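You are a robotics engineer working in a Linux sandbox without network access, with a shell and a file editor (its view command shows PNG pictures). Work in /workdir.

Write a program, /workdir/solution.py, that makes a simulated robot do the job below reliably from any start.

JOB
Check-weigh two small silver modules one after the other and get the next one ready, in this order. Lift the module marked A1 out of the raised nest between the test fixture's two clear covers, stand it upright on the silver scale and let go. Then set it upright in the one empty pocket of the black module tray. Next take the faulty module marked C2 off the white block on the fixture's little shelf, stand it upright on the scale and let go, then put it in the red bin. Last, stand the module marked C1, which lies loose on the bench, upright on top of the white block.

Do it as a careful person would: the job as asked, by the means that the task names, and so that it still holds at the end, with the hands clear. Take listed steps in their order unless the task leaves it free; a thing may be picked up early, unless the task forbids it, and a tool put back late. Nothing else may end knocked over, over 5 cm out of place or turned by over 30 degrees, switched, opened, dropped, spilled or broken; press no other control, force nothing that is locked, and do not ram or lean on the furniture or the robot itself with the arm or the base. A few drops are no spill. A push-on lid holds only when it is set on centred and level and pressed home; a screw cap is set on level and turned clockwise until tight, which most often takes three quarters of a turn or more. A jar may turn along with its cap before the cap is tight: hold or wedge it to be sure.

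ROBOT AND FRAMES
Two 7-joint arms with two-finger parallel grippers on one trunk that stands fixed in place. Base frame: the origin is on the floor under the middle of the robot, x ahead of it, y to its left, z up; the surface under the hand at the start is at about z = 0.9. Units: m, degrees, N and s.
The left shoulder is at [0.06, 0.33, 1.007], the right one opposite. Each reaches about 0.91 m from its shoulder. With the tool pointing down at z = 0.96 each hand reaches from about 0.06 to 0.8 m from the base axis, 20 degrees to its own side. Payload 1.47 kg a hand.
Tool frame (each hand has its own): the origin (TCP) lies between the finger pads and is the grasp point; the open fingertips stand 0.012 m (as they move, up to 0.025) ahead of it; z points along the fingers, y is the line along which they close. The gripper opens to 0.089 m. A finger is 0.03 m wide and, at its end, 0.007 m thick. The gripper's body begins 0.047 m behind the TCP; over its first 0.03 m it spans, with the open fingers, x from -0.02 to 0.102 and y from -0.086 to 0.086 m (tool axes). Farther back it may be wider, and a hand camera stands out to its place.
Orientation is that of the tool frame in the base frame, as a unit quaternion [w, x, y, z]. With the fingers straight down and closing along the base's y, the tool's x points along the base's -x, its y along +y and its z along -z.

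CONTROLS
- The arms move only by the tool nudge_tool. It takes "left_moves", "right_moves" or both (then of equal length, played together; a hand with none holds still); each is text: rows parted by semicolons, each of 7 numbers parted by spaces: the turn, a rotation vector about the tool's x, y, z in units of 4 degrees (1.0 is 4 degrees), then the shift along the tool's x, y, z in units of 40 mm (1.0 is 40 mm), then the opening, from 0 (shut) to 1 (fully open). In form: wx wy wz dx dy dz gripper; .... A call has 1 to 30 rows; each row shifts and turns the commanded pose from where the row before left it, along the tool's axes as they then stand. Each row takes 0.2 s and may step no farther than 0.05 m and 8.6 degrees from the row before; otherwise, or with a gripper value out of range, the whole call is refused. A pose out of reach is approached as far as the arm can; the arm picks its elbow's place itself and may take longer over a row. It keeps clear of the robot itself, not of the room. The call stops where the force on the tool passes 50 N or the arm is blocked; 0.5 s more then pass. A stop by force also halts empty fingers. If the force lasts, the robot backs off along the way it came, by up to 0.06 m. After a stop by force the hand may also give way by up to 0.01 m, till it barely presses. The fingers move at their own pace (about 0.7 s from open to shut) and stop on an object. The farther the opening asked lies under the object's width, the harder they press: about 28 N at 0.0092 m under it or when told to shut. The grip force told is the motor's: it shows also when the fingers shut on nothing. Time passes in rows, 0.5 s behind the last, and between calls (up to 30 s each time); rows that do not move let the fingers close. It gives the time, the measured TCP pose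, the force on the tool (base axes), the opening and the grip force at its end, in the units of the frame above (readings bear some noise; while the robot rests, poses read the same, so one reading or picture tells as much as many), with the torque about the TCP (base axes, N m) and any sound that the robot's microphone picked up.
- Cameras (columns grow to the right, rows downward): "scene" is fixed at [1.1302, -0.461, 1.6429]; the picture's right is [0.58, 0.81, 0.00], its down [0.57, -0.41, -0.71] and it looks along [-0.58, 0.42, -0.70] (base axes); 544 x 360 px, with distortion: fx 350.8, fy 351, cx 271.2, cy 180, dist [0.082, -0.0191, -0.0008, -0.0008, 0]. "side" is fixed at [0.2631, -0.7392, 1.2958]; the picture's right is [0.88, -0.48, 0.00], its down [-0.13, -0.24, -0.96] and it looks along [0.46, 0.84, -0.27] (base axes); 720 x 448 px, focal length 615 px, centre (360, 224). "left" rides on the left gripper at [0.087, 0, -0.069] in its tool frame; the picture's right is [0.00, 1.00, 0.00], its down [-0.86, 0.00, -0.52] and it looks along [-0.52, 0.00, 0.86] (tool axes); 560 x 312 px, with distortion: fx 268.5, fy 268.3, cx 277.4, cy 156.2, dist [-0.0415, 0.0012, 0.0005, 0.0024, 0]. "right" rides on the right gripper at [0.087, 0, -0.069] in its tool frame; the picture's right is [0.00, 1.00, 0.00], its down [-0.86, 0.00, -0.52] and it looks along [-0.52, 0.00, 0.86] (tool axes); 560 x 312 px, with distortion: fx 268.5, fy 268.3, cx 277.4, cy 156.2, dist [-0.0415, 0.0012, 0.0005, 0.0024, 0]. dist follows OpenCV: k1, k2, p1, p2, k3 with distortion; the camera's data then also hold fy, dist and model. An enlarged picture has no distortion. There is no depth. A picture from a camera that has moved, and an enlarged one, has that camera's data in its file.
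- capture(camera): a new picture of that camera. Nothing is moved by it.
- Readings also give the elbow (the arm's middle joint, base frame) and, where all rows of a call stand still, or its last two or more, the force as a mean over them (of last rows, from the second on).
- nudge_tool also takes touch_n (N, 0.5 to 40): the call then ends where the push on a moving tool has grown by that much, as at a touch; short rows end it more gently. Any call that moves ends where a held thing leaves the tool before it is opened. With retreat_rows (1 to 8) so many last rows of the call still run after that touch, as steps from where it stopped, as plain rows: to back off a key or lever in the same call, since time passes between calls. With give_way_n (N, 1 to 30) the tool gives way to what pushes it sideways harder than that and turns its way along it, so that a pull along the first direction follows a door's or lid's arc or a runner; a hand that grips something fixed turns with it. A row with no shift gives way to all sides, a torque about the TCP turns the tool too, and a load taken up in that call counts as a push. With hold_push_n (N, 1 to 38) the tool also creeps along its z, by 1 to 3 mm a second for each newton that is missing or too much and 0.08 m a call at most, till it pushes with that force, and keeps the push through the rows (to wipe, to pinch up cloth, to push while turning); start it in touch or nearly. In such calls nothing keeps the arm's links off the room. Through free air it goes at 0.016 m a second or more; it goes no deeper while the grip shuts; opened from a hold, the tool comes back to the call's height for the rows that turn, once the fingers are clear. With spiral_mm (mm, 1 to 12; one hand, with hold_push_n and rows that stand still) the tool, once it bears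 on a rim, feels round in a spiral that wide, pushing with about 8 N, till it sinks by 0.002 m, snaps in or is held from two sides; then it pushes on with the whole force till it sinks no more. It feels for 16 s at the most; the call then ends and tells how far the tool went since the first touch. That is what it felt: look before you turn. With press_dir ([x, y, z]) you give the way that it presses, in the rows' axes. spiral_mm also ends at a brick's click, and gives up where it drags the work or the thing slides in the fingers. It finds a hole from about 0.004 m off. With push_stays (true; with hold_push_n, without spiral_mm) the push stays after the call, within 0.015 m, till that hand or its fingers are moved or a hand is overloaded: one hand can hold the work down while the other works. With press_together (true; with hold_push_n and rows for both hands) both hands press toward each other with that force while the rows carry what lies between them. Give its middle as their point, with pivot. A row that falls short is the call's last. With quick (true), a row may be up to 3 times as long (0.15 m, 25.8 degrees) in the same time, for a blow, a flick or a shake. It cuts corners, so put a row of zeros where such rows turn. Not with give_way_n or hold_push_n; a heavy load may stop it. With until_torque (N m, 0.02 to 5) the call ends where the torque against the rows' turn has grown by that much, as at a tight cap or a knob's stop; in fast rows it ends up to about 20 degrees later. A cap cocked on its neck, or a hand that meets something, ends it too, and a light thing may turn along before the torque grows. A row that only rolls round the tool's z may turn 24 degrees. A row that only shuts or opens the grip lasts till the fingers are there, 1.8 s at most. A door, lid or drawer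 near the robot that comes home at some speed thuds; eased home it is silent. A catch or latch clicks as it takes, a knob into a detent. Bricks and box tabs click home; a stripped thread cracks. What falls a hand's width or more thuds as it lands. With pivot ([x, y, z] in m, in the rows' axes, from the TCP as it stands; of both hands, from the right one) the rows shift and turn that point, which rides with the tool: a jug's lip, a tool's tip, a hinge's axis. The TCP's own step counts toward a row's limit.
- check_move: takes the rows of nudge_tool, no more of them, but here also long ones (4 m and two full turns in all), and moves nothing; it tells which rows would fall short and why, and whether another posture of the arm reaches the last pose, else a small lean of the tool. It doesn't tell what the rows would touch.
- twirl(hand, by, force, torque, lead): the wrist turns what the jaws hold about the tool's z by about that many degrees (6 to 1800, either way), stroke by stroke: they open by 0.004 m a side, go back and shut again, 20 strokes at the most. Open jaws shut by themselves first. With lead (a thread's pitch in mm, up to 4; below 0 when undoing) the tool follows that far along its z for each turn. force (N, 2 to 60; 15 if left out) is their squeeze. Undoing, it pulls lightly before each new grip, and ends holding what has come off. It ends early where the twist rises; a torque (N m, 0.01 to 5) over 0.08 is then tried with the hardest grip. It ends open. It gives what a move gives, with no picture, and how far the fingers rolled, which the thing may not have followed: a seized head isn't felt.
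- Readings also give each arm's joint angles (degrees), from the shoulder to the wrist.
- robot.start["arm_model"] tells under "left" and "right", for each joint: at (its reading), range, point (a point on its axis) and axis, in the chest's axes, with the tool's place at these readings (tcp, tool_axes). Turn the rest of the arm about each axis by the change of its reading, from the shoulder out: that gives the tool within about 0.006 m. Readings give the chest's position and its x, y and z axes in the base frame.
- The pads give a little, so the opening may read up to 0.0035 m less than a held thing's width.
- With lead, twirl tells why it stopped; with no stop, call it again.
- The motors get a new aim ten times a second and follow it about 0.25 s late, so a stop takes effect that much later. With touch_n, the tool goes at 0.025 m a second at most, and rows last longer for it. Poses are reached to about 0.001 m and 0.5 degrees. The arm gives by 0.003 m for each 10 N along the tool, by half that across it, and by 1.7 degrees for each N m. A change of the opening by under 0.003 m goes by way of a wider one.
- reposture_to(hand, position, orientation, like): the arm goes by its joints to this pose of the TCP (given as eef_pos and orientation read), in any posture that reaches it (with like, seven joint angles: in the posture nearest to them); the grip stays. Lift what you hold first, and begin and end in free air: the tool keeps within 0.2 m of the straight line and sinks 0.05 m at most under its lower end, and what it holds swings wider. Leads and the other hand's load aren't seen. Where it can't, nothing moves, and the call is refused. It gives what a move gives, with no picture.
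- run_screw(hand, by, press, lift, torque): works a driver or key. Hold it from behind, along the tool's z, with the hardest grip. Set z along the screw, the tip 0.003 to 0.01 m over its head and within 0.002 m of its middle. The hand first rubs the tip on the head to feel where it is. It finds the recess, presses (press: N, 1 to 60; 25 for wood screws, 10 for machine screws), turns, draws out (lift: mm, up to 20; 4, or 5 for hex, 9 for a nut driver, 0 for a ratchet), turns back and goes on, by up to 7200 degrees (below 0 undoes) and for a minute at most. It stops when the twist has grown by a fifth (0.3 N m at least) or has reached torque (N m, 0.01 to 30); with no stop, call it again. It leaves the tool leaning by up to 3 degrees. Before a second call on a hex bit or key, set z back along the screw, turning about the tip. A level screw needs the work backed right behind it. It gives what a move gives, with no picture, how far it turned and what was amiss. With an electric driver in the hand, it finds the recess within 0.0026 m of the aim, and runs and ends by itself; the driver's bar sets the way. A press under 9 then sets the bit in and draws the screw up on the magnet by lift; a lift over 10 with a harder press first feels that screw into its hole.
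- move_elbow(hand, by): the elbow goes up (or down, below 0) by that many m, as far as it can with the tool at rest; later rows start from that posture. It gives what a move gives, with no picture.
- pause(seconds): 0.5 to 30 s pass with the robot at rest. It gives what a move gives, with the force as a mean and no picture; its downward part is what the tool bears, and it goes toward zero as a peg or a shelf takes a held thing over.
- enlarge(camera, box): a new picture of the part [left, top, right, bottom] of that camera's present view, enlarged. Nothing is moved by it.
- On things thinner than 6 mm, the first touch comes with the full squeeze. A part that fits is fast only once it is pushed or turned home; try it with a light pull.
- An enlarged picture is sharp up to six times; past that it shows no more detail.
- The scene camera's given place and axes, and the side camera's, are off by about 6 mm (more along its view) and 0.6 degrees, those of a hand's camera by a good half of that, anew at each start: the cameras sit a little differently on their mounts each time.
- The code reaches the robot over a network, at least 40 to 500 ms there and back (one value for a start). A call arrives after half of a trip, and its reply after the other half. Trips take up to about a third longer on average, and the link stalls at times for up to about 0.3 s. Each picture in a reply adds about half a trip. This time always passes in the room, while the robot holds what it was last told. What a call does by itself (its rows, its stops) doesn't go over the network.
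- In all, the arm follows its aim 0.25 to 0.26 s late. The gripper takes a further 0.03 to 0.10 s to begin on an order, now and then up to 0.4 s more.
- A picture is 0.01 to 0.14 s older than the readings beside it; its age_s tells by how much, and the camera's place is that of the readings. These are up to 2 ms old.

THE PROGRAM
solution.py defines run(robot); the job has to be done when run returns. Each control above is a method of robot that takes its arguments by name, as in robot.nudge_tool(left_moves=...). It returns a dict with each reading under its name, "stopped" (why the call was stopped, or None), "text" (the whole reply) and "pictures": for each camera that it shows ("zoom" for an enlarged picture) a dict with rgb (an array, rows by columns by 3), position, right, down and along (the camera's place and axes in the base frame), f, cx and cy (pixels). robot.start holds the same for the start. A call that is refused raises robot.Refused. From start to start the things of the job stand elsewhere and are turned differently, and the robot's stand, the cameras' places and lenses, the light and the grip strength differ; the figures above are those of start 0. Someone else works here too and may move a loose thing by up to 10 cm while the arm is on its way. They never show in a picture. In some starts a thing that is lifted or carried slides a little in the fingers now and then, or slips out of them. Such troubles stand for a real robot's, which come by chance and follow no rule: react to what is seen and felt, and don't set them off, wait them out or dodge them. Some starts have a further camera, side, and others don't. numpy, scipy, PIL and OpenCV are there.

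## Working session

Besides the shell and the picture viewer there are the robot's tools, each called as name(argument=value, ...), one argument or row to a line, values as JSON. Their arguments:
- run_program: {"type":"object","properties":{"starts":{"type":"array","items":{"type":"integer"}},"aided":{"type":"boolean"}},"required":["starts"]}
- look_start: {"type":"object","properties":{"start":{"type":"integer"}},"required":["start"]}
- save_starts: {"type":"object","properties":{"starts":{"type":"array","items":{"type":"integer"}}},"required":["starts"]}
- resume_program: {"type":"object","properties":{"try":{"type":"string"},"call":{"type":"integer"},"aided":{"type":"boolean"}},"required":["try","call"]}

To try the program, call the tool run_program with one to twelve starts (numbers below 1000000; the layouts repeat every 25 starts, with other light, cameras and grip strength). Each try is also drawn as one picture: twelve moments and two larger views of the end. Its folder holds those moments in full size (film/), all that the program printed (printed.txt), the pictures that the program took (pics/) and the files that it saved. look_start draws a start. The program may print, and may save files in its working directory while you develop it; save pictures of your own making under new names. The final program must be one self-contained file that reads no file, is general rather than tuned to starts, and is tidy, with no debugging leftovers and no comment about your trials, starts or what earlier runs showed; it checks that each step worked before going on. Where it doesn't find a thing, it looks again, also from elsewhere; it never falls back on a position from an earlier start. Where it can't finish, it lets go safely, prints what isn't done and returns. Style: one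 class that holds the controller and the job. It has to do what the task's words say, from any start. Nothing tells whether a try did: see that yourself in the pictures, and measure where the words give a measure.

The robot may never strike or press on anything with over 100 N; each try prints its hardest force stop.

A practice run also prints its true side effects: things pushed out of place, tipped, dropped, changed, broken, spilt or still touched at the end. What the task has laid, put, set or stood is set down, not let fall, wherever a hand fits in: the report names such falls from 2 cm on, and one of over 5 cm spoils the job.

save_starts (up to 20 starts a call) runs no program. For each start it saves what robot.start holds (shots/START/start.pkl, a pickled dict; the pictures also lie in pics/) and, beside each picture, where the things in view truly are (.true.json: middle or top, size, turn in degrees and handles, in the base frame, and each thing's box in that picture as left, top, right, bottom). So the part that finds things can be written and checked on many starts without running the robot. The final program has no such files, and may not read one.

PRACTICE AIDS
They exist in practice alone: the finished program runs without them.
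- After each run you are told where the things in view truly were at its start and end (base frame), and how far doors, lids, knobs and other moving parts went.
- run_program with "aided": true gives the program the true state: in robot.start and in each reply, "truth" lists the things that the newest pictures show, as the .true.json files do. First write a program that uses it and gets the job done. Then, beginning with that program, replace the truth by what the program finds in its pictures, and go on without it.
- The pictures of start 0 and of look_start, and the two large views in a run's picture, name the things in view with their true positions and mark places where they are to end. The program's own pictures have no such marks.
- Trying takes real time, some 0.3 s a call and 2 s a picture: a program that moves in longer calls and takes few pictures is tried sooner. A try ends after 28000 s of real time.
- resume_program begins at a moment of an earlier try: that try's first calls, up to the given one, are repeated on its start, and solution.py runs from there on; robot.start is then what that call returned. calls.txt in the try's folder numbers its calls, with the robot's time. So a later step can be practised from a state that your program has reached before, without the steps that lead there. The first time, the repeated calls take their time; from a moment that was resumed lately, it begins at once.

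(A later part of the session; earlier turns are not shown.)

```bash
cd /workdir && cat src/b_world.py
```

```text
# ---------------------------------------------------------------- the things of the job

Thing = namedtuple("Thing", "model distance sure solids")
Site = namedtuple("Site", "middle turns slack")
Plan = namedtuple("Plan", "hand grip width goal final")

# Solids are boxes (x0, x1, y0, y1, top); a later one replaces the earlier ones that it covers.
THINGS = {
    "fixture": Thing(fixture_shape(), 0.38, 0.13, [
        (-247, 114, -238, 257, 3), (-175, -140, -220, -185, 20), (-231, -168, 74, 191, 55),
        (-87, -66, -157, 155, 12), (-103, -66, 78, 147, 42), (-103, -66, -149, -81, 42), (-87, -70, -81, 64, 42),
        (-90, 60, -240, -157, 45), (-68, 46, -157, 155, 49), (-68, -32, -34, 38, 3), (-87, -70, -66, 50, 58),
        (-26, 25, -21, 21, 51), (-26, -21, -13, 13, 57), (-20, 20, -13, 13, 46),
        (28, 114, -40, 25, 75), (35, 100, 55, 215, 85), (-5, 100, -112, -60, 100), (-120, 50, 185, 310, 75),
        (-25, 25, -310, -190, 75), (-90, 200, 360, 700, 130), (-35, 40, 270, 360, 700), (-35, 40, -380, -300, 700)]),
    "scale": Thing(scale_shape(), 0.3, 0.16, [(-110, 110, -85, 85, 18.5)]),
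    "tray": Thing(tray_shape(), 0.26, 0.16, [(-62, 62, -113, 113, 11)]),
    "bin": Thing(bin_shape(), 0.33, 0.22, [(-56, 56, -76, 76, 55), (-49, 49, -69, 69, 4)]),
    "block": Thing(block_shape(), 0.24, 0.13, [(-25, 25, -40, 40, 0)]),
}
NEST, BLOCK_TOP = (0, 0, 0.046), (-0.199, 0.1495, 0.073)
POCKETS = grid([-0.03, 0.03], [-0.0825, -0.0275, 0.0275, 0.0825], [0.004])
SITES = {
    "scale": Site((0.012, 0, 0.0185), range(0, 360, 30), (0.045, 0.05)),
    "tray": Site(None, (0, 180), (0.011, 0.012)),
    "bin": Site((0, 0, 0.004), (0, 90, 180, 270), (0.05, 0.07)),
    "block": Site((0, 0, 0), (0, 180), (0.012, 0.024)),
}

MODULE = module_shape()
MIDDLE, SCREW = np.array([0, 0, 0.0125]), np.array([0.0117, 0, 0.0155])
HULL = MM * np.concatenate([
    grid([-19.6, -7, 7, 20], [-12.6, 0, 12.6], [0, 12.5]), grid([-14.6, 0, 13.6], [-12.6, 12.6], [23.1]),
    grid([-11.4, 0, 12.5], [-9.7, 9.7], [27.5]), grid([-20], [-8.4, 8.4], [21.5]), grid([11.7], [-16, 16], [15.5])])
# Per axis that the fingers may close on: the width gripped, the overall width, and the faces to grip.
GRIPS = {1: (0.025, 0.032, MM * grid(range(-18, 19, 3), [0], range(2, 23, 3))),
         0: (0.039, 0.040, MM * grid([0], range(-11, 12, 2), range(1, 13, 2))),
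         2: (0.027, 0.030, MM * grid(range(-11, 12, 2), [-9, -7, 7, 9], [12.5]))}
# Ways that a module can rest, by the number of further regrasps that each needs.
RESTS = [(1, np.eye(3)), (2, turn(X, 90)), (2, turn(X, -90)), (2, turn(Y, -90)), (3, turn(X, 180))]
FREE_SPOT = shape(area(grid(around(50, 10), around(50, 10), [0]), Z, PLAIN, 1))

MAP_CORNER, MAP_CELL, MAP_SIZE = np.array([0.0, -0.9]), 2 * MM, (600, 900)


def relief(solids):
    """A map of heights from pairs of a frame and its boxes."""
    heights = np.full(MAP_SIZE, BENCH, np.float32)
    for frame, boxes in solids:
        layer = np.zeros_like(heights)
        for box in boxes:
            ring = placed(frame, corners(*box) * MM)
            cells = ((ring[:, :2] - MAP_CORNER) / MAP_CELL).round().astype(np.int32)
            cv2.fillConvexPoly(layer, cells[:, ::-1].copy(), float(ring[0, 2]))
        heights = np.maximum(heights, layer)
    return heights


def widened(heights, by):
    size = 2 * round(by / MAP_CELL) + 1
    return cv2.dilate(heights, np.ones((size, size), np.uint8))


def height_at(heights, points):
    row, column = (((points[..., i] - MAP_CORNER[i]) / MAP_CELL + 0.5).astype(np.int32) for i in (0, 1))
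    return heights.take(row * MAP_SIZE[1] + column, mode="clip")


def clearance(heights, frames, points):
    """How far each frame could sink before one of its points touches."""
    points = placed(frames, points)
    return (points[..., 2] - height_at(heights, points)).min(-1)


def middle_of(modules):
    return placed(modules, [MIDDLE])[..., 0, :]


def every_rotation():
    """Rotations about 15 degrees apart."""
    index = np.arange(180) + 0.5
    angles = grid(np.arange(0, 360, 15), index)
    tips = np.degrees(np.arccos(1 - 2 * angles[:, 1] / len(index)))
    return turn(Z, angles[:, 0]) @ turn(Y, tips) @ turn(Z, 137.508 * angles[:, 1])


# ---------------------------------------------------------------- the arms

SIDES = {"left": 1, "right": -1}
FLIP = np.diag([1.0, -1, -1])
FULL_OPENING = 0.089
CAMERA_PLACE, CAMERA_AXIS = np.array([0.087, 0, -0.069]), np.array([-0.515, 0, 0.857])
LOOKOUTS = [("right", (0.46, -0.16)), ("right", (0.72, -0.16)), ("left", (0.68, 0.2)), ("left", (0.42, 0.36))]


def tool_rotation(yaw, tilt):
    """Fingers down, then tilted forward; the camera is on the far side."""
    return turn(Z, yaw) @ turn(Y, -tilt) @ FLIP


def tool_angles(rotations):
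    """Yaw, tilt and roll."""
    return Rotation.from_matrix(rotations @ FLIP).as_euler("ZYX", degrees=True) * (1, -1, 1)


def swing(start, goal, fractions):
    """Tool rotations between two poses that never pass through a half turn of yaw."""
    first, last = tool_angles(start[:3, :3]), tool_angles(goal[:3, :3])
    angles = first + np.multiply.outer(fractions, last - first)
    return Rotation.from_euler("ZYX", angles * (1, -1, 1), degrees=True).as_matrix() @ FLIP


def turn_between(first, second):
    return np.degrees(Rotation.from_matrix(first[:3, :3].T @ second[:3, :3]).magnitude())


def stretch(hand, tools):
    """Distance from the shoulder to the wrist's bend."""
    axis = tools[..., :3, 2]
    wrist = tools[..., :3, 3] - 0.247 * axis - (0.06, 0.33 * SIDES[hand], 1.007)
    along = np.sum(wrist * axis, -1)
    return np.hypot(along, np.linalg.norm(wrist - along[..., None] * axis, axis=-1) - 0.076)


def in_reach(hand, tools):
    return np.abs(stretch(hand, tools) - 0.415) < 0.215


@cache
def hand_points(opening):
    """Points on the fingers as they close, the gripper's body and the wrist, in the tool frame."""
    body = grid(np.linspace(-0.02, 0.102, 7), np.linspace(-0.086, 0.086, 10), [-0.047])
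    rings = [np.column_stack([radius * np.cos(angles), radius * np.sin(angles), np.full(len(angles), depth)])
             for radius, depth in ((0.045, -0.09), (0.05, -0.14), (0.115, -0.195), (0.115, -0.24), (0.115, -0.29))
             for angles in [np.linspace(0, 2 * np.pi, round(radius * 300), endpoint=False)]]
    return np.concatenate([finger_points(opening, finger_tip(0)), body, *rings])


def rows_along(start, poses, opening, step, turn_step):
    """The rows of a move from start through the poses."""
    rows = []
    for goal in poses:
        count = max(1, int(np.ceil(max(apart(start, goal) / step, turn_between(start, goal) / turn_step) - 1e-6)))
        spin = Rotation.from_matrix(start[:3, :3].T @ goal[:3, :3]).as_rotvec(degrees=True) / count
        shift = start[:3, :3].T @ (goal[:3, 3] - start[:3, 3]) / count
        for _ in range(count):
            rows.append([*spin / 4, *shift / 0.04, opening / FULL_OPENING])
            shift = Rotation.from_rotvec(-spin, degrees=True).apply(shift)
        start = goal
    return [" ".join(f"{value:.5f}" for value in row) for row in rows]


def route(hand, heights, start, goal, points, margin, floor):
    """Tool poses from over start to over goal that keep the points low, but margin above everything."""
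    begin, end = start[:3, 3], goal[:3, 3]
    length = np.linalg.norm((end - begin)[:2])
    fractions = np.linspace(0, 1, 3 + int(max(length / 0.012, turn_between(start, goal) / 3)))
    rotations, best = swing(start, goal, fractions), (np.inf, None)
    for bulge in disc(min(0.12, length / 2), 0.03):
        positions = begin + np.outer(fractions, end - begin) + np.outer(1 - np.abs(2 * fractions - 1), bulge)
        travelled = np.append(0, np.cumsum(np.linalg.norm(np.diff(positions[:, :2], axis=0), axis=1)))
        needed = positions[:, 2] + margin - clearance(heights, pose(positions, rotations), points)
        gaps = np.maximum(np.abs(travelled - travelled[:, None]) - 0.025, 0)
        positions[:, 2] = np.maximum((needed - 1.2 * gaps).max(1), floor(positions, rotations))
        path = pose(positions, rotations)
        cost = positions[:, 2].mean() + positions[:, 2].max() / 2 + travelled[-1] / 8 + np.mean(~in_reach(hand, path))
        best = min(best, (cost, path), key=lambda entry: entry[0])
    return best[1]


def grip_rotations(module):
    """Tool rotations that close on two opposite faces of the module, each with that axis."""
    for axis in GRIPS:
        for closing in (module[:3, axis], -module[:3, axis]):
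            if abs(closing[2]) < 0.65:
                down = (closing * closing[2] - Z) / np.sqrt(1 - closing[2] ** 2)
                for tilt in range(-30, 61, 5):
                    yield axis, np.column_stack([np.cross(closing, down), closing, down]) @ turn(Y, tilt)


def pad_places(module, axis, rotation):
    """Tool poses in the module's frame that keep the pads off the screws, and how much of the face each holds."""
    faces, rotation = GRIPS[axis][2], module[:3, :3].T @ rotation
    grips = pose(MIDDLE + grid(around(0.018, 1.5 * MM), [0], np.arange(-30, -6) * MM) @ rotation.T, rotation)
    inverse = np.linalg.inv(grips)
    local, screw = placed(inverse, faces), placed(inverse, [SCREW])[:, 0]
    off_pad = np.hypot(np.maximum(np.abs(screw[:, 0]) - 0.015, 0), np.maximum(screw[:, 2] - finger_tip(0), 0))
    on_pad = np.clip((0.015 - np.abs(local[..., 0])) / 0.003, 0, 1) * np.clip((0.0245 - local[..., 2]) / 0.003, 0, 1)
    weights = np.exp(-np.sum((faces - MIDDLE) ** 2, 1) / (2 * 0.011 ** 2))
    held = on_pad @ weights / weights.sum()
    usable = (held > 0.14) & ((off_pad > 0.006) | (axis != 1))
    return grips[usable], held[usable]


def crowding(heights, tools, opening):
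    """By how much the hand comes too near to anything."""
    return np.maximum(0.003 - clearance(heights, tools, hand_points(opening)), 0)
```

```bash
cd /workdir && cat src/a_vision.py
```

```text
"""Check-weigh modules A1 and C2, put them away, and stand C1 on the white block.

Things are found by fitting edge models to the hand cameras' pictures. Poses are
4 x 4 matrices in the base frame; models are given in mm, all else in m and degrees.
"""
from collections import namedtuple
from functools import cache

import cv2
import numpy as np
from scipy.spatial.transform import Rotation

MM = 0.001
X, Y, Z = np.eye(3)
BENCH = 0.9

Picture = namedtuple("Picture", "rgb camera lens distortion tool opening")
View = namedtuple("View", "eye height corner pixel colour usable levels")
Shape = namedtuple("Shape", "points tangents faces kinds weights centre radius")
Fit = namedtuple("Fit", "pose score")


# ---------------------------------------------------------------- poses

def pose(position=(0, 0, 0), rotation=np.eye(3)):
    position, rotation = np.asarray(position, float), np.asarray(rotation, float)
    out = np.zeros(np.broadcast_shapes(position.shape[:-1], rotation.shape[:-2]) + (4, 4))
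    out[..., :3, :3], out[..., :3, 3], out[..., 3, 3] = rotation, position, 1
    return out


def turn(axis, degrees):
    vectors = np.multiply.outer(np.radians(degrees), axis)
    return Rotation.from_rotvec(vectors).as_matrix()


def placed(frames, points):
    """The points of one or many frames, in the base frame."""
    return np.asarray(points) @ np.swapaxes(frames[..., :3, :3], -1, -2) + frames[..., None, :3, 3]


def shifted(frame, offset):
    return pose(frame[..., :3, 3] + offset, frame[..., :3, :3])


def lean(frame):
    """Degrees between the frame's z axis and the vertical."""
    return np.degrees(np.arccos(np.clip(frame[..., 2, 2], -1, 1)))


def heading(frame):
    return np.degrees(np.arctan2(frame[..., 1, 0], frame[..., 0, 0]))


def apart(first, second):
    return np.linalg.norm(first[..., :3, 3] - second[..., :3, 3], axis=-1)


def grid(*axes):
    return np.stack(np.meshgrid(*axes, indexing="ij"), -1).reshape(-1, len(axes))


def around(reach, step):
    count = int(np.ceil(reach / step))
    return np.arange(-count, count + 1) * step


def corners(x0, x1, y0, y1, z):
    return np.array([(x0, y0, z), (x1, y0, z), (x1, y1, z), (x0, y1, z)], float)


# ---------------------------------------------------------------- edge models

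BINS = 16
EDGE, LIGHT, DARK = "edge", "light inside", "dark inside"
PLAIN, RED = BINS + BINS // 2, BINS + BINS // 2 + 1
SIGNED, UNSIGNED = -1, -2


def line(start, end, faces, step, kind=EDGE, weight=1.0):
    """Samples of an edge that shows when one of its two faces does; inside is to its left."""
    start, end = np.array(start, float), np.array(end, float)
    length = np.linalg.norm(end - start)
    count = max(1, round(length / step))
    tangent = (end - start) / length * (-1 if kind == DARK else 1)
    rest = [*tangent, *faces[0], *faces[-1], UNSIGNED if kind == EDGE else SIGNED, weight * length / count]
    return [[*(start + (end - start) * (i + 0.5) / count), *rest] for i in range(count)]


def outline(ring, step, kind=EDGE, weight=1.0):
    """Samples of the border of a flat mark, its corners counter-clockwise as seen."""
    ring = np.array(ring, float)
    normal = np.cross(ring[1] - ring[0], ring[2] - ring[1])
    normal /= np.linalg.norm(normal)
    return [sample for start, end in zip(ring, np.roll(ring, -1, 0))
            for sample in line(start, end, [normal], step, kind, weight)]


def prism(profile, half_width, step, kind=EDGE, weight=1.0):
    """Samples of the edges of a solid with this clockwise (x, z) profile."""
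    ring = np.insert(np.array(profile, float), 1, 0, axis=1)
    ends = np.roll(ring, -1, 0)
    normals = np.cross(ends - ring, Y)
    normals /= np.linalg.norm(normals, axis=1, keepdims=True)
    side, samples = half_width * Y, []
    for i, (start, end) in enumerate(zip(ring, ends)):
        samples += line(start - side, start + side, [normals[i - 1], normals[i]], step, kind, weight)
        for sign in (-1, 1):
            samples += line(start + sign * side, end + sign * side, [normals[i], sign * Y], step, kind, weight)
    return samples


def area(points, normal, channel, weight):
    """Samples of a surface that is plain or red."""
    tangent = np.cross(normal, X + 2 * Y + 3 * Z)
    return [[*point, *tangent / np.linalg.norm(tangent), *normal, *normal, channel, weight] for point in points]


def shape(samples):
    table = np.array(samples, np.float32)
    points = table[:, :3] * MM
    centre = (points.min(0) + points.max(0)) / 2
    radius = np.sqrt(np.mean(np.sum((points - centre) ** 2, axis=1)))
    return Shape(points, table[:, 3:6], (table[:, 6:9], table[:, 9:12]),
                 table[:, 12].astype(int), table[:, 13], centre, radius)


def module_shape():
    """Origin under the middle of the foot, x from the connector to the rear."""
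    step = 5
    samples = prism([(-19.5, 0), (-19.5, 13), (-15, 13), (-15, 23), (13.6, 23), (20, 13), (20, 0)], 12.6, step)
    samples += outline(corners(-14.4, -6.3, -5.5, 5.5, 23.1), step, LIGHT, 2.5)
    samples += outline(corners(-20, -15, -8.4, 8.4, 21.5), step, DARK, 1.5)
    samples += outline([(-20, 8.4, 14.5), (-20, -8.4, 14.5), (-20, -8.4, 21.5), (-20, 8.4, 21.5)], step, DARK, 0.5)
    samples += outline([(-19.6, 5.5, 3), (-19.6, -5.5, 3), (-19.6, -5.5, 11), (-19.6, 5.5, 11)], step, LIGHT, 1.5)
    samples += outline([(20, 3 * np.cos(a), 9.3 + 3 * np.sin(a)) for a in np.arange(6) * np.pi / 3], step, EDGE, 1.5)
    for side in (-1, 1):
        label = [(x, side * 12.6, z) for x, z in ((-16.8, 7.3), (-16.8, 18.6), (3.3, 18.6), (3.3, 7.3))]
        rib = [(x, side * 9.7, z) for x, z in ((-11.4, 23), (-11.4, 27), (12.5, 27), (12.5, 23))]
        screw = [(11.5 + 4.6 * np.sin(a), side * 13.4, 15.8 + 4.6 * np.cos(a)) for a in np.arange(8) * np.pi / 4]
        samples += outline(label[::side], step, LIGHT, 1.5)
        samples += outline(rib[::side], step, EDGE, 0.5)
        samples += outline(corners(-11.4, 12.5, *sorted((side * 6.1, side * 9.7)), 27), step, EDGE, 0.5)
        samples += outline(screw[::side], step)
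        dome = [(x, side * y, 15.8) for x, y in ((7, 13), (9, 15.5), (14, 15.5), (16, 13))]
        for start, end in zip(dome, dome[1:]):
            samples += line(start, end, [Z, -Z], step)
        samples += area(grid([-12, 0, 12], [side * 12.6], [3.5]), side * Y, PLAIN, 4)
    samples += area(grid([-1, 4, 9], [-2, 2], [23.1]), Z, PLAIN, 4)
    samples += area(grid([-14, -5, 5, 14], [-7, 0, 7], [0]), -Z, PLAIN, 4)
    return shape(samples)


def fixture_shape():
    """Origin on the bench under the nest."""
    marks = [((-247, 114, -238, 257, 3), EDGE, 0.4), ((-67, 30, -155, 153, 48), EDGE, 0.4),
             ((-86.5, -74.5, -60, 45, 57), LIGHT, 1), ((-231, -168, 75, 190, 55), LIGHT, 1),
             ((-35.5, 5, 70, 128, 13), DARK, 1), ((-35.5, 5, -130, -72, 13), DARK, 1),
             ((-42, 12, 63, 136, 13), LIGHT, 1), ((-42, 12, -136, -65, 13), LIGHT, 1),
             ((-61, -50, 76, 120, 43), DARK, 1), ((-61, -50, -119, -78, 43), DARK, 1)]
    return shape([sample for box, kind, weight in marks for sample in outline(corners(*box), 28, kind, weight)])


def block_shape():
    """Origin in the middle of its top."""
    return shape(prism([(-25, -18.5), (-25, 0), (25, 0), (25, -18.5)], 39.5, 10)
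                 + area(grid([-18, 18], [-33, 33], [0]), Z, PLAIN, 10))


def scale_shape():
    """Origin on the bench under its middle, the display toward -x."""
    rim = [(-109, -70), (-95, -84), (95, -84), (109, -70), (109, 70), (95, 84), (-95, 84), (-109, 70)]
    button = [(-85.5 + 8.5 * np.cos(a), -55 + 8.5 * np.sin(a), 18) for a in np.arange(6) * np.pi / 3]
    return shape(outline([(x, y, 16) for x, y in rim], 15) + outline(corners(-97, -73.5, -30, 30, 18), 10, EDGE, 1.5)
                 + outline(button, 10, DARK, 1.5))


def tray_shape():
    samples = outline(corners(-62, 62, -113.5, 113.5, 8), 12, DARK)
    samples += line((0, -105, 11), (0, 105, 11), [Z], 15, EDGE, 0.4)
    for y in (-55, 0, 55):
        samples += line((-55, y, 11), (55, y, 11), [Z], 15, EDGE, 0.4)
    return shape(samples)


def bin_shape():
    return shape(outline(corners(-55, 55, -75, 75, 55), 12) + area(grid([-45, 0, 45], [-65, -22, 22, 65], [55]), Z, RED, 15))


def finger_tip(opening):
    """How far the fingertips stand ahead of the TCP."""
    return np.interp(opening, [0.032, 0.05, 0.07, 0.089], [0.0248, 0.0229, 0.0187, 0.012])


def finger_shape(opening):
    """The dark outline of the open fingers as the hand's camera sees it."""
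    runs = [((15, 7.5, -14), (15, 7.5, -1), 1), ((15, 7, 0), (15, 2, 0), 3),
            ((12, 0.2, -0.5), (-11, 0.2, -0.5), 1), ((-15, 0.2, -4), (-15, 0.2, -22), 1)]
    samples = []
    for side in (-1, 1):
        for *ends, weight in runs:
            ends = (ends + np.array([0, opening / 2, finger_tip(opening)]) / MM) * (1, side, 1)
            samples += line(*ends[::side], [X], 1.5, DARK, weight)
    return shape(samples)


def finger_points(opening, tip):
    """Points on both fingers, in the tool frame."""
    across, through, depth = grid(np.linspace(-0.015, 0.015, 5), [0, 0.5, 1], [0, 0.008, 0.017, 0.03, 0.045, 0.06]).T
    thickness = np.interp(depth, [0.01, 0.017, 0.036, 0.06], [0.0076, 0.013, 0.014, 0.03])
    points = np.column_stack([across, opening / 2 + through * thickness, tip - depth])
    return np.concatenate([points, points * (1, -1, 1)])


# ---------------------------------------------------------------- pictures

def project(picture, points):
    local = (points - picture.camera[:3, 3]) @ picture.camera[:3, :3]
    depth = np.maximum(local[..., 2], 1e-3)
    u, v = local[..., 0] / depth, local[..., 1] / depth
    k1, k2, p1, p2, k3 = picture.distortion
    r2 = np.minimum(u * u + v * v, 2.5)
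    scale = 1 + r2 * (k1 + r2 * (k2 + r2 * k3))
    bent = np.stack([u * scale + 2 * p1 * u * v + p2 * (r2 + 2 * u * u),
                     v * scale + 2 * p2 * u * v + p1 * (r2 + 2 * v * v)], -1)
    return (bent * picture.lens[:2] + picture.lens[2:]).astype(np.float32)


def clear_of_fingers(picture):
    mask = np.ones(picture.rgb.shape[:2], np.uint8)
    for finger in np.split(finger_points(picture.opening, finger_tip(picture.opening)), 2):
        hull = cv2.convexHull(project(picture, placed(picture.tool, finger)))
        cv2.fillConvexPoly(mask, hull.round().astype(np.int32), 0)
    return cv2.erode(mask, np.ones((5, 5), np.uint8))


def plan_image(picture, centre, reach, pixel, hide_fingers=True):
    """The picture laid out on the level plane through centre: Lab colours, and where they hold."""
    steps = around(reach, pixel)
    points = (centre + grid(steps, steps, [0])).reshape(len(steps), len(steps), 3)
    source = project(picture, points)
    rgb = cv2.remap(picture.rgb, source, None, cv2.INTER_CUBIC, borderMode=cv2.BORDER_REPLICATE)
    mask = clear_of_fingers(picture) if hide_fingers else np.ones(picture.rgb.shape[:2], np.uint8)
    usable = cv2.erode(cv2.remap(mask, source, None, cv2.INTER_NEAREST), np.ones((3, 3), np.uint8))
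    return cv2.cvtColor(rgb.astype(np.float32) / 255, cv2.COLOR_RGB2Lab), usable.astype(np.float32), points[0, 0]


def edge_channels(colour, usable):
    """Thin edges sorted by direction, with and without their sign, then plainness and redness."""
    smooth = cv2.GaussianBlur(colour, (0, 0), 0.9) * np.float32([1, 1.6, 1.6])
    along_x, along_y = (cv2.Sobel(smooth, -1, *order, scale=1 / 8) for order in ((0, 1), (1, 0)))
    sizes = np.hypot(along_x, along_y)
    best = sizes.argmax(2)[..., None]
    size, dx, dy = (np.take_along_axis(a, best, 2)[..., 0] for a in (sizes, along_x, along_y))
    rows, columns = np.indices(size.shape, np.float32)
    ridge = usable.copy()
    for sign in (-1, 1):
        step = sign / (size + 1e-6)
        ridge *= size >= cv2.remap(size, columns + step * dy, rows + step * dx, cv2.INTER_LINEAR)
    faint = max(0.6, 2.5 * np.percentile(size[usable > 0], 30)) if usable.any() else 1
    strength = ridge * size ** 2 / (size ** 2 + np.float32(faint) ** 2)
    channels = np.zeros(size.shape + (RED + 1,), np.float32)
    found = strength > 0.05
    direction = np.arctan2(-dx[found], dy[found])[:, None] - np.arange(BINS) * 2 * np.pi / BINS
    signed = strength[found, None] * np.exp(9 * (np.cos(direction) - 1))
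    unsigned = signed[:, :BINS // 2] + signed[:, BINS // 2:]
    lighter = (along_x[..., 0] * dx + along_y[..., 0] * dy)[found, None] > 0
    channels[found, :BINS] = np.where(lighter, signed, np.roll(signed, BINS // 2, 1))
    channels[found, BINS:PLAIN] = unsigned
    channels[..., PLAIN] = strength
    channels[..., RED] = usable * np.clip((colour[..., 1] - 12) / 12, 0, 1)
    return channels


def view(picture, centre, reach, hide_fingers=True):
    """Evidence for edges round centre, at several levels of tolerance."""
    eye = picture.camera[:3, 3]
    pixel = (eye[2] - centre[2]) / picture.lens[0]
    colour, usable, corner = plan_image(picture, np.asarray(centre, float), reach, pixel, hide_fingers)
    channels, levels = edge_channels(colour, usable), []
    while min(channels.shape[:2]) > 12:
        near = cv2.GaussianBlur(channels, (0, 0), 0.9)
        near[..., :RED] = np.tanh(3 * 2 ** len(levels) * near[..., :RED])
        near[..., :PLAIN] -= 0.7 * cv2.GaussianBlur(near, (0, 0), 3)[..., :PLAIN]
        near[..., PLAIN] *= -1
        padded = np.pad(near.transpose(2, 0, 1), ((0, 0), (1, 1), (0, 0)))
        levels.append(padded.reshape(-1, near.shape[1]))
        channels = cv2.pyrDown(channels)
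    return View(eye, centre[2], corner, pixel, colour, usable, levels)


# ---------------------------------------------------------------- fitting

FREE = np.eye(6)
LEVEL, SLIDING = FREE[[0, 1, 5]], FREE[:3]


def evidence(model, seen, poses, tolerance):
    """Per pose: the summed response, the weight that could be checked, and the weight that faces the camera."""
    level = int(np.clip(round(np.log2(tolerance / seen.pixel)), 0, len(seen.levels) - 1))
    stack = seen.levels[level]
    rotations = poses[:, :3, :3].astype(np.float32)
    origins = (poses[:, :3, 3] - seen.eye).astype(np.float32)
    rays = (rotations.reshape(-1, 3) @ model.points.T).reshape(len(poses), 3, -1) + origins[..., None]
    tangents = (rotations.reshape(-1, 3) @ model.tangents.T).reshape(rays.shape)
    eyes = -np.einsum("nij,ni->nj", rotations, origins)
    facing = np.maximum(*(eyes @ face.T - np.sum(model.points * face, 1) for face in model.faces))
    slope_x, slope_y = rays[:, 0] / rays[:, 2], rays[:, 1] / rays[:, 2]
    run_x, run_y = tangents[:, 0] - slope_x * tangents[:, 2], tangents[:, 1] - slope_y * tangents[:, 2]
    weights = np.clip(facing / np.linalg.norm(eyes, axis=1, keepdims=True) * 4 - 0.2, 0, 1)
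    weights *= model.weights * np.minimum(cv2.magnitude(run_x, run_y), 1)
    bins = np.rint(cv2.phase(run_x, run_y) * np.float32(BINS / 2 / np.pi)).astype(np.int16)
    bins &= np.select([model.kinds == SIGNED, model.kinds == UNSIGNED], [BINS - 1, BINS // 2 - 1], 0).astype(np.int16)
    bins += np.select([model.kinds == SIGNED, model.kinds == UNSIGNED], [0, BINS], model.kinds).astype(np.int16)
    drop = np.float32((seen.height - seen.eye[2]) / seen.pixel)
    row, column = (slope * drop + np.float32((seen.eye[i] - seen.corner[i]) / seen.pixel)
                   for i, slope in enumerate((slope_x, slope_y)))
    checked = weights * cv2.remap(seen.usable, column, row, cv2.INTER_NEAREST)
    shrink = np.float32(0.5 ** level)
    response = cv2.remap(stack, column * shrink, row * shrink + 1 + bins * np.float32(len(stack) // (RED + 1)),
                         cv2.INTER_LINEAR)
    return np.einsum("nm,nm->n", checked, response), checked.sum(1), weights.sum(1)


def scores(model, views, poses, tolerance):
    out = []
    for start in range(0, len(poses), 500):
        response, checked, facing = np.sum([evidence(model, seen, poses[start:start + 500], tolerance)
                                            for seen in views], axis=0)
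        out.append(response / np.sqrt(checked * facing + 1))
    return np.concatenate(out)


def leaders(model, poses, values, count, spacing):
    """The best poses that differ from each other."""
    order = np.argsort(-values)[:40 * count]
    marks = placed(poses[order], model.centre + model.radius * np.array([X, -X, Y]))
    kept = []
    while len(order) and len(kept) < count:
        kept.append(order[0])
        differs = np.linalg.norm(marks - marks[0], axis=2).max(1) > spacing
        order, marks = order[differs], marks[differs]
    return poses[kept]


def fit(model, views, seeds, tolerance, freedom, count=12):
    """Climb from the best seeds. Each row of freedom is an allowed shift and turn, in base axes."""
    random = np.random.default_rng(0)
    finest = max(0.5 * MM, min(seen.pixel for seen in views))
    poses, values = seeds, scores(model, views, seeds, tolerance)
    while True:
        poses = leaders(model, poses, values, count, tolerance)
        last = tolerance < 1.4 * finest
        for size in (1, 1, 0.7, 0.5, 0.3) + (0.5, 0.3, 0.3, 0.2, 0.1) * int(last):
            steps = random.normal(size=(8 * len(freedom), len(freedom))) @ freedom * size * tolerance
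            steps[0] = 0
            rotations = Rotation.from_rotvec(steps[:, 3:] / model.radius).as_matrix() @ poses[:, None, :3, :3]
            centres = placed(poses, [model.centre]) + steps[:, :3]
            trials = pose(centres - rotations @ model.centre, rotations)
            marks = scores(model, views, trials.reshape(-1, 4, 4), tolerance).reshape(len(poses), -1)
            poses, values = trials[np.arange(len(poses)), marks.argmax(1)], marks.max(1)
        if last:
            return Fit(poses[values.argmax()], float(values.max()))
        tolerance, count = tolerance / 2, max(3, count // 2)
        values = scores(model, views, poses, tolerance)



def disc(reach, step):
    steps = around(reach, step)
    offsets = grid(steps, steps, [0])
    return offsets[np.linalg.norm(offsets, axis=1) <= reach + step / 2]


def scattered(frame, reach, step, turns):
    """Copies of a pose, shifted on the level and turned about the vertical."""
    return pose((frame[:3, 3] + disc(reach, step))[:, None], turn(Z, turns) @ frame[:3, :3]).reshape(-1, 4, 4)


def agreed_fit(model, views, frame):
    """Refine a pose while letting each view shift by the little that its camera may be off."""
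    for tolerance in (0.001, 0.0006):
        aligned = []
        for seen in views:
            own = fit(model, [seen], scattered(frame, 0.002, 0.001, [0]), 0.001, FREE[:2], 3).pose
            offset = frame[:3, 3] - own[:3, 3]
            aligned.append(seen._replace(eye=seen.eye + offset, corner=seen.corner + offset))
        frame, score = fit(model, aligned, frame[None], tolerance, FREE, 3)
    return Fit(frame, score)


def changes(before, after):
    """Where two pictures from one place differ, as (strength, point a little above the bench)."""
    centre, pixel = np.append(after.camera[:2, 3], BENCH + 0.015), 2 * MM
    (old, old_usable, corner), (new, new_usable, _) = (plan_image(p, centre, 0.4, pixel) for p in (before, after))
    usable = old_usable * new_usable > 0
    new[..., 0] *= np.median(old[usable][:, 0] / (new[usable][:, 0] + 1e-3))
    new -= np.median((new - old)[usable], axis=0)
    kernel = np.ones((3, 3), np.uint8)
    excess = np.maximum(np.maximum(new - cv2.dilate(old, kernel), cv2.erode(old, kernel) - new), 0)
    differs = np.clip(np.linalg.norm(excess * np.float32([1, 2, 2]), axis=2) / 12 - 0.3, 0, 1) * usable
    share = cv2.GaussianBlur(differs.astype(np.float32), (0, 0), 5)
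    peaks = np.argwhere((share > 0.1) & (share == cv2.dilate(share, np.ones((21, 21), np.uint8))))
    return [(share[row, column], corner + pixel * np.array([row, column, 0])) for row, column in peaks]
```

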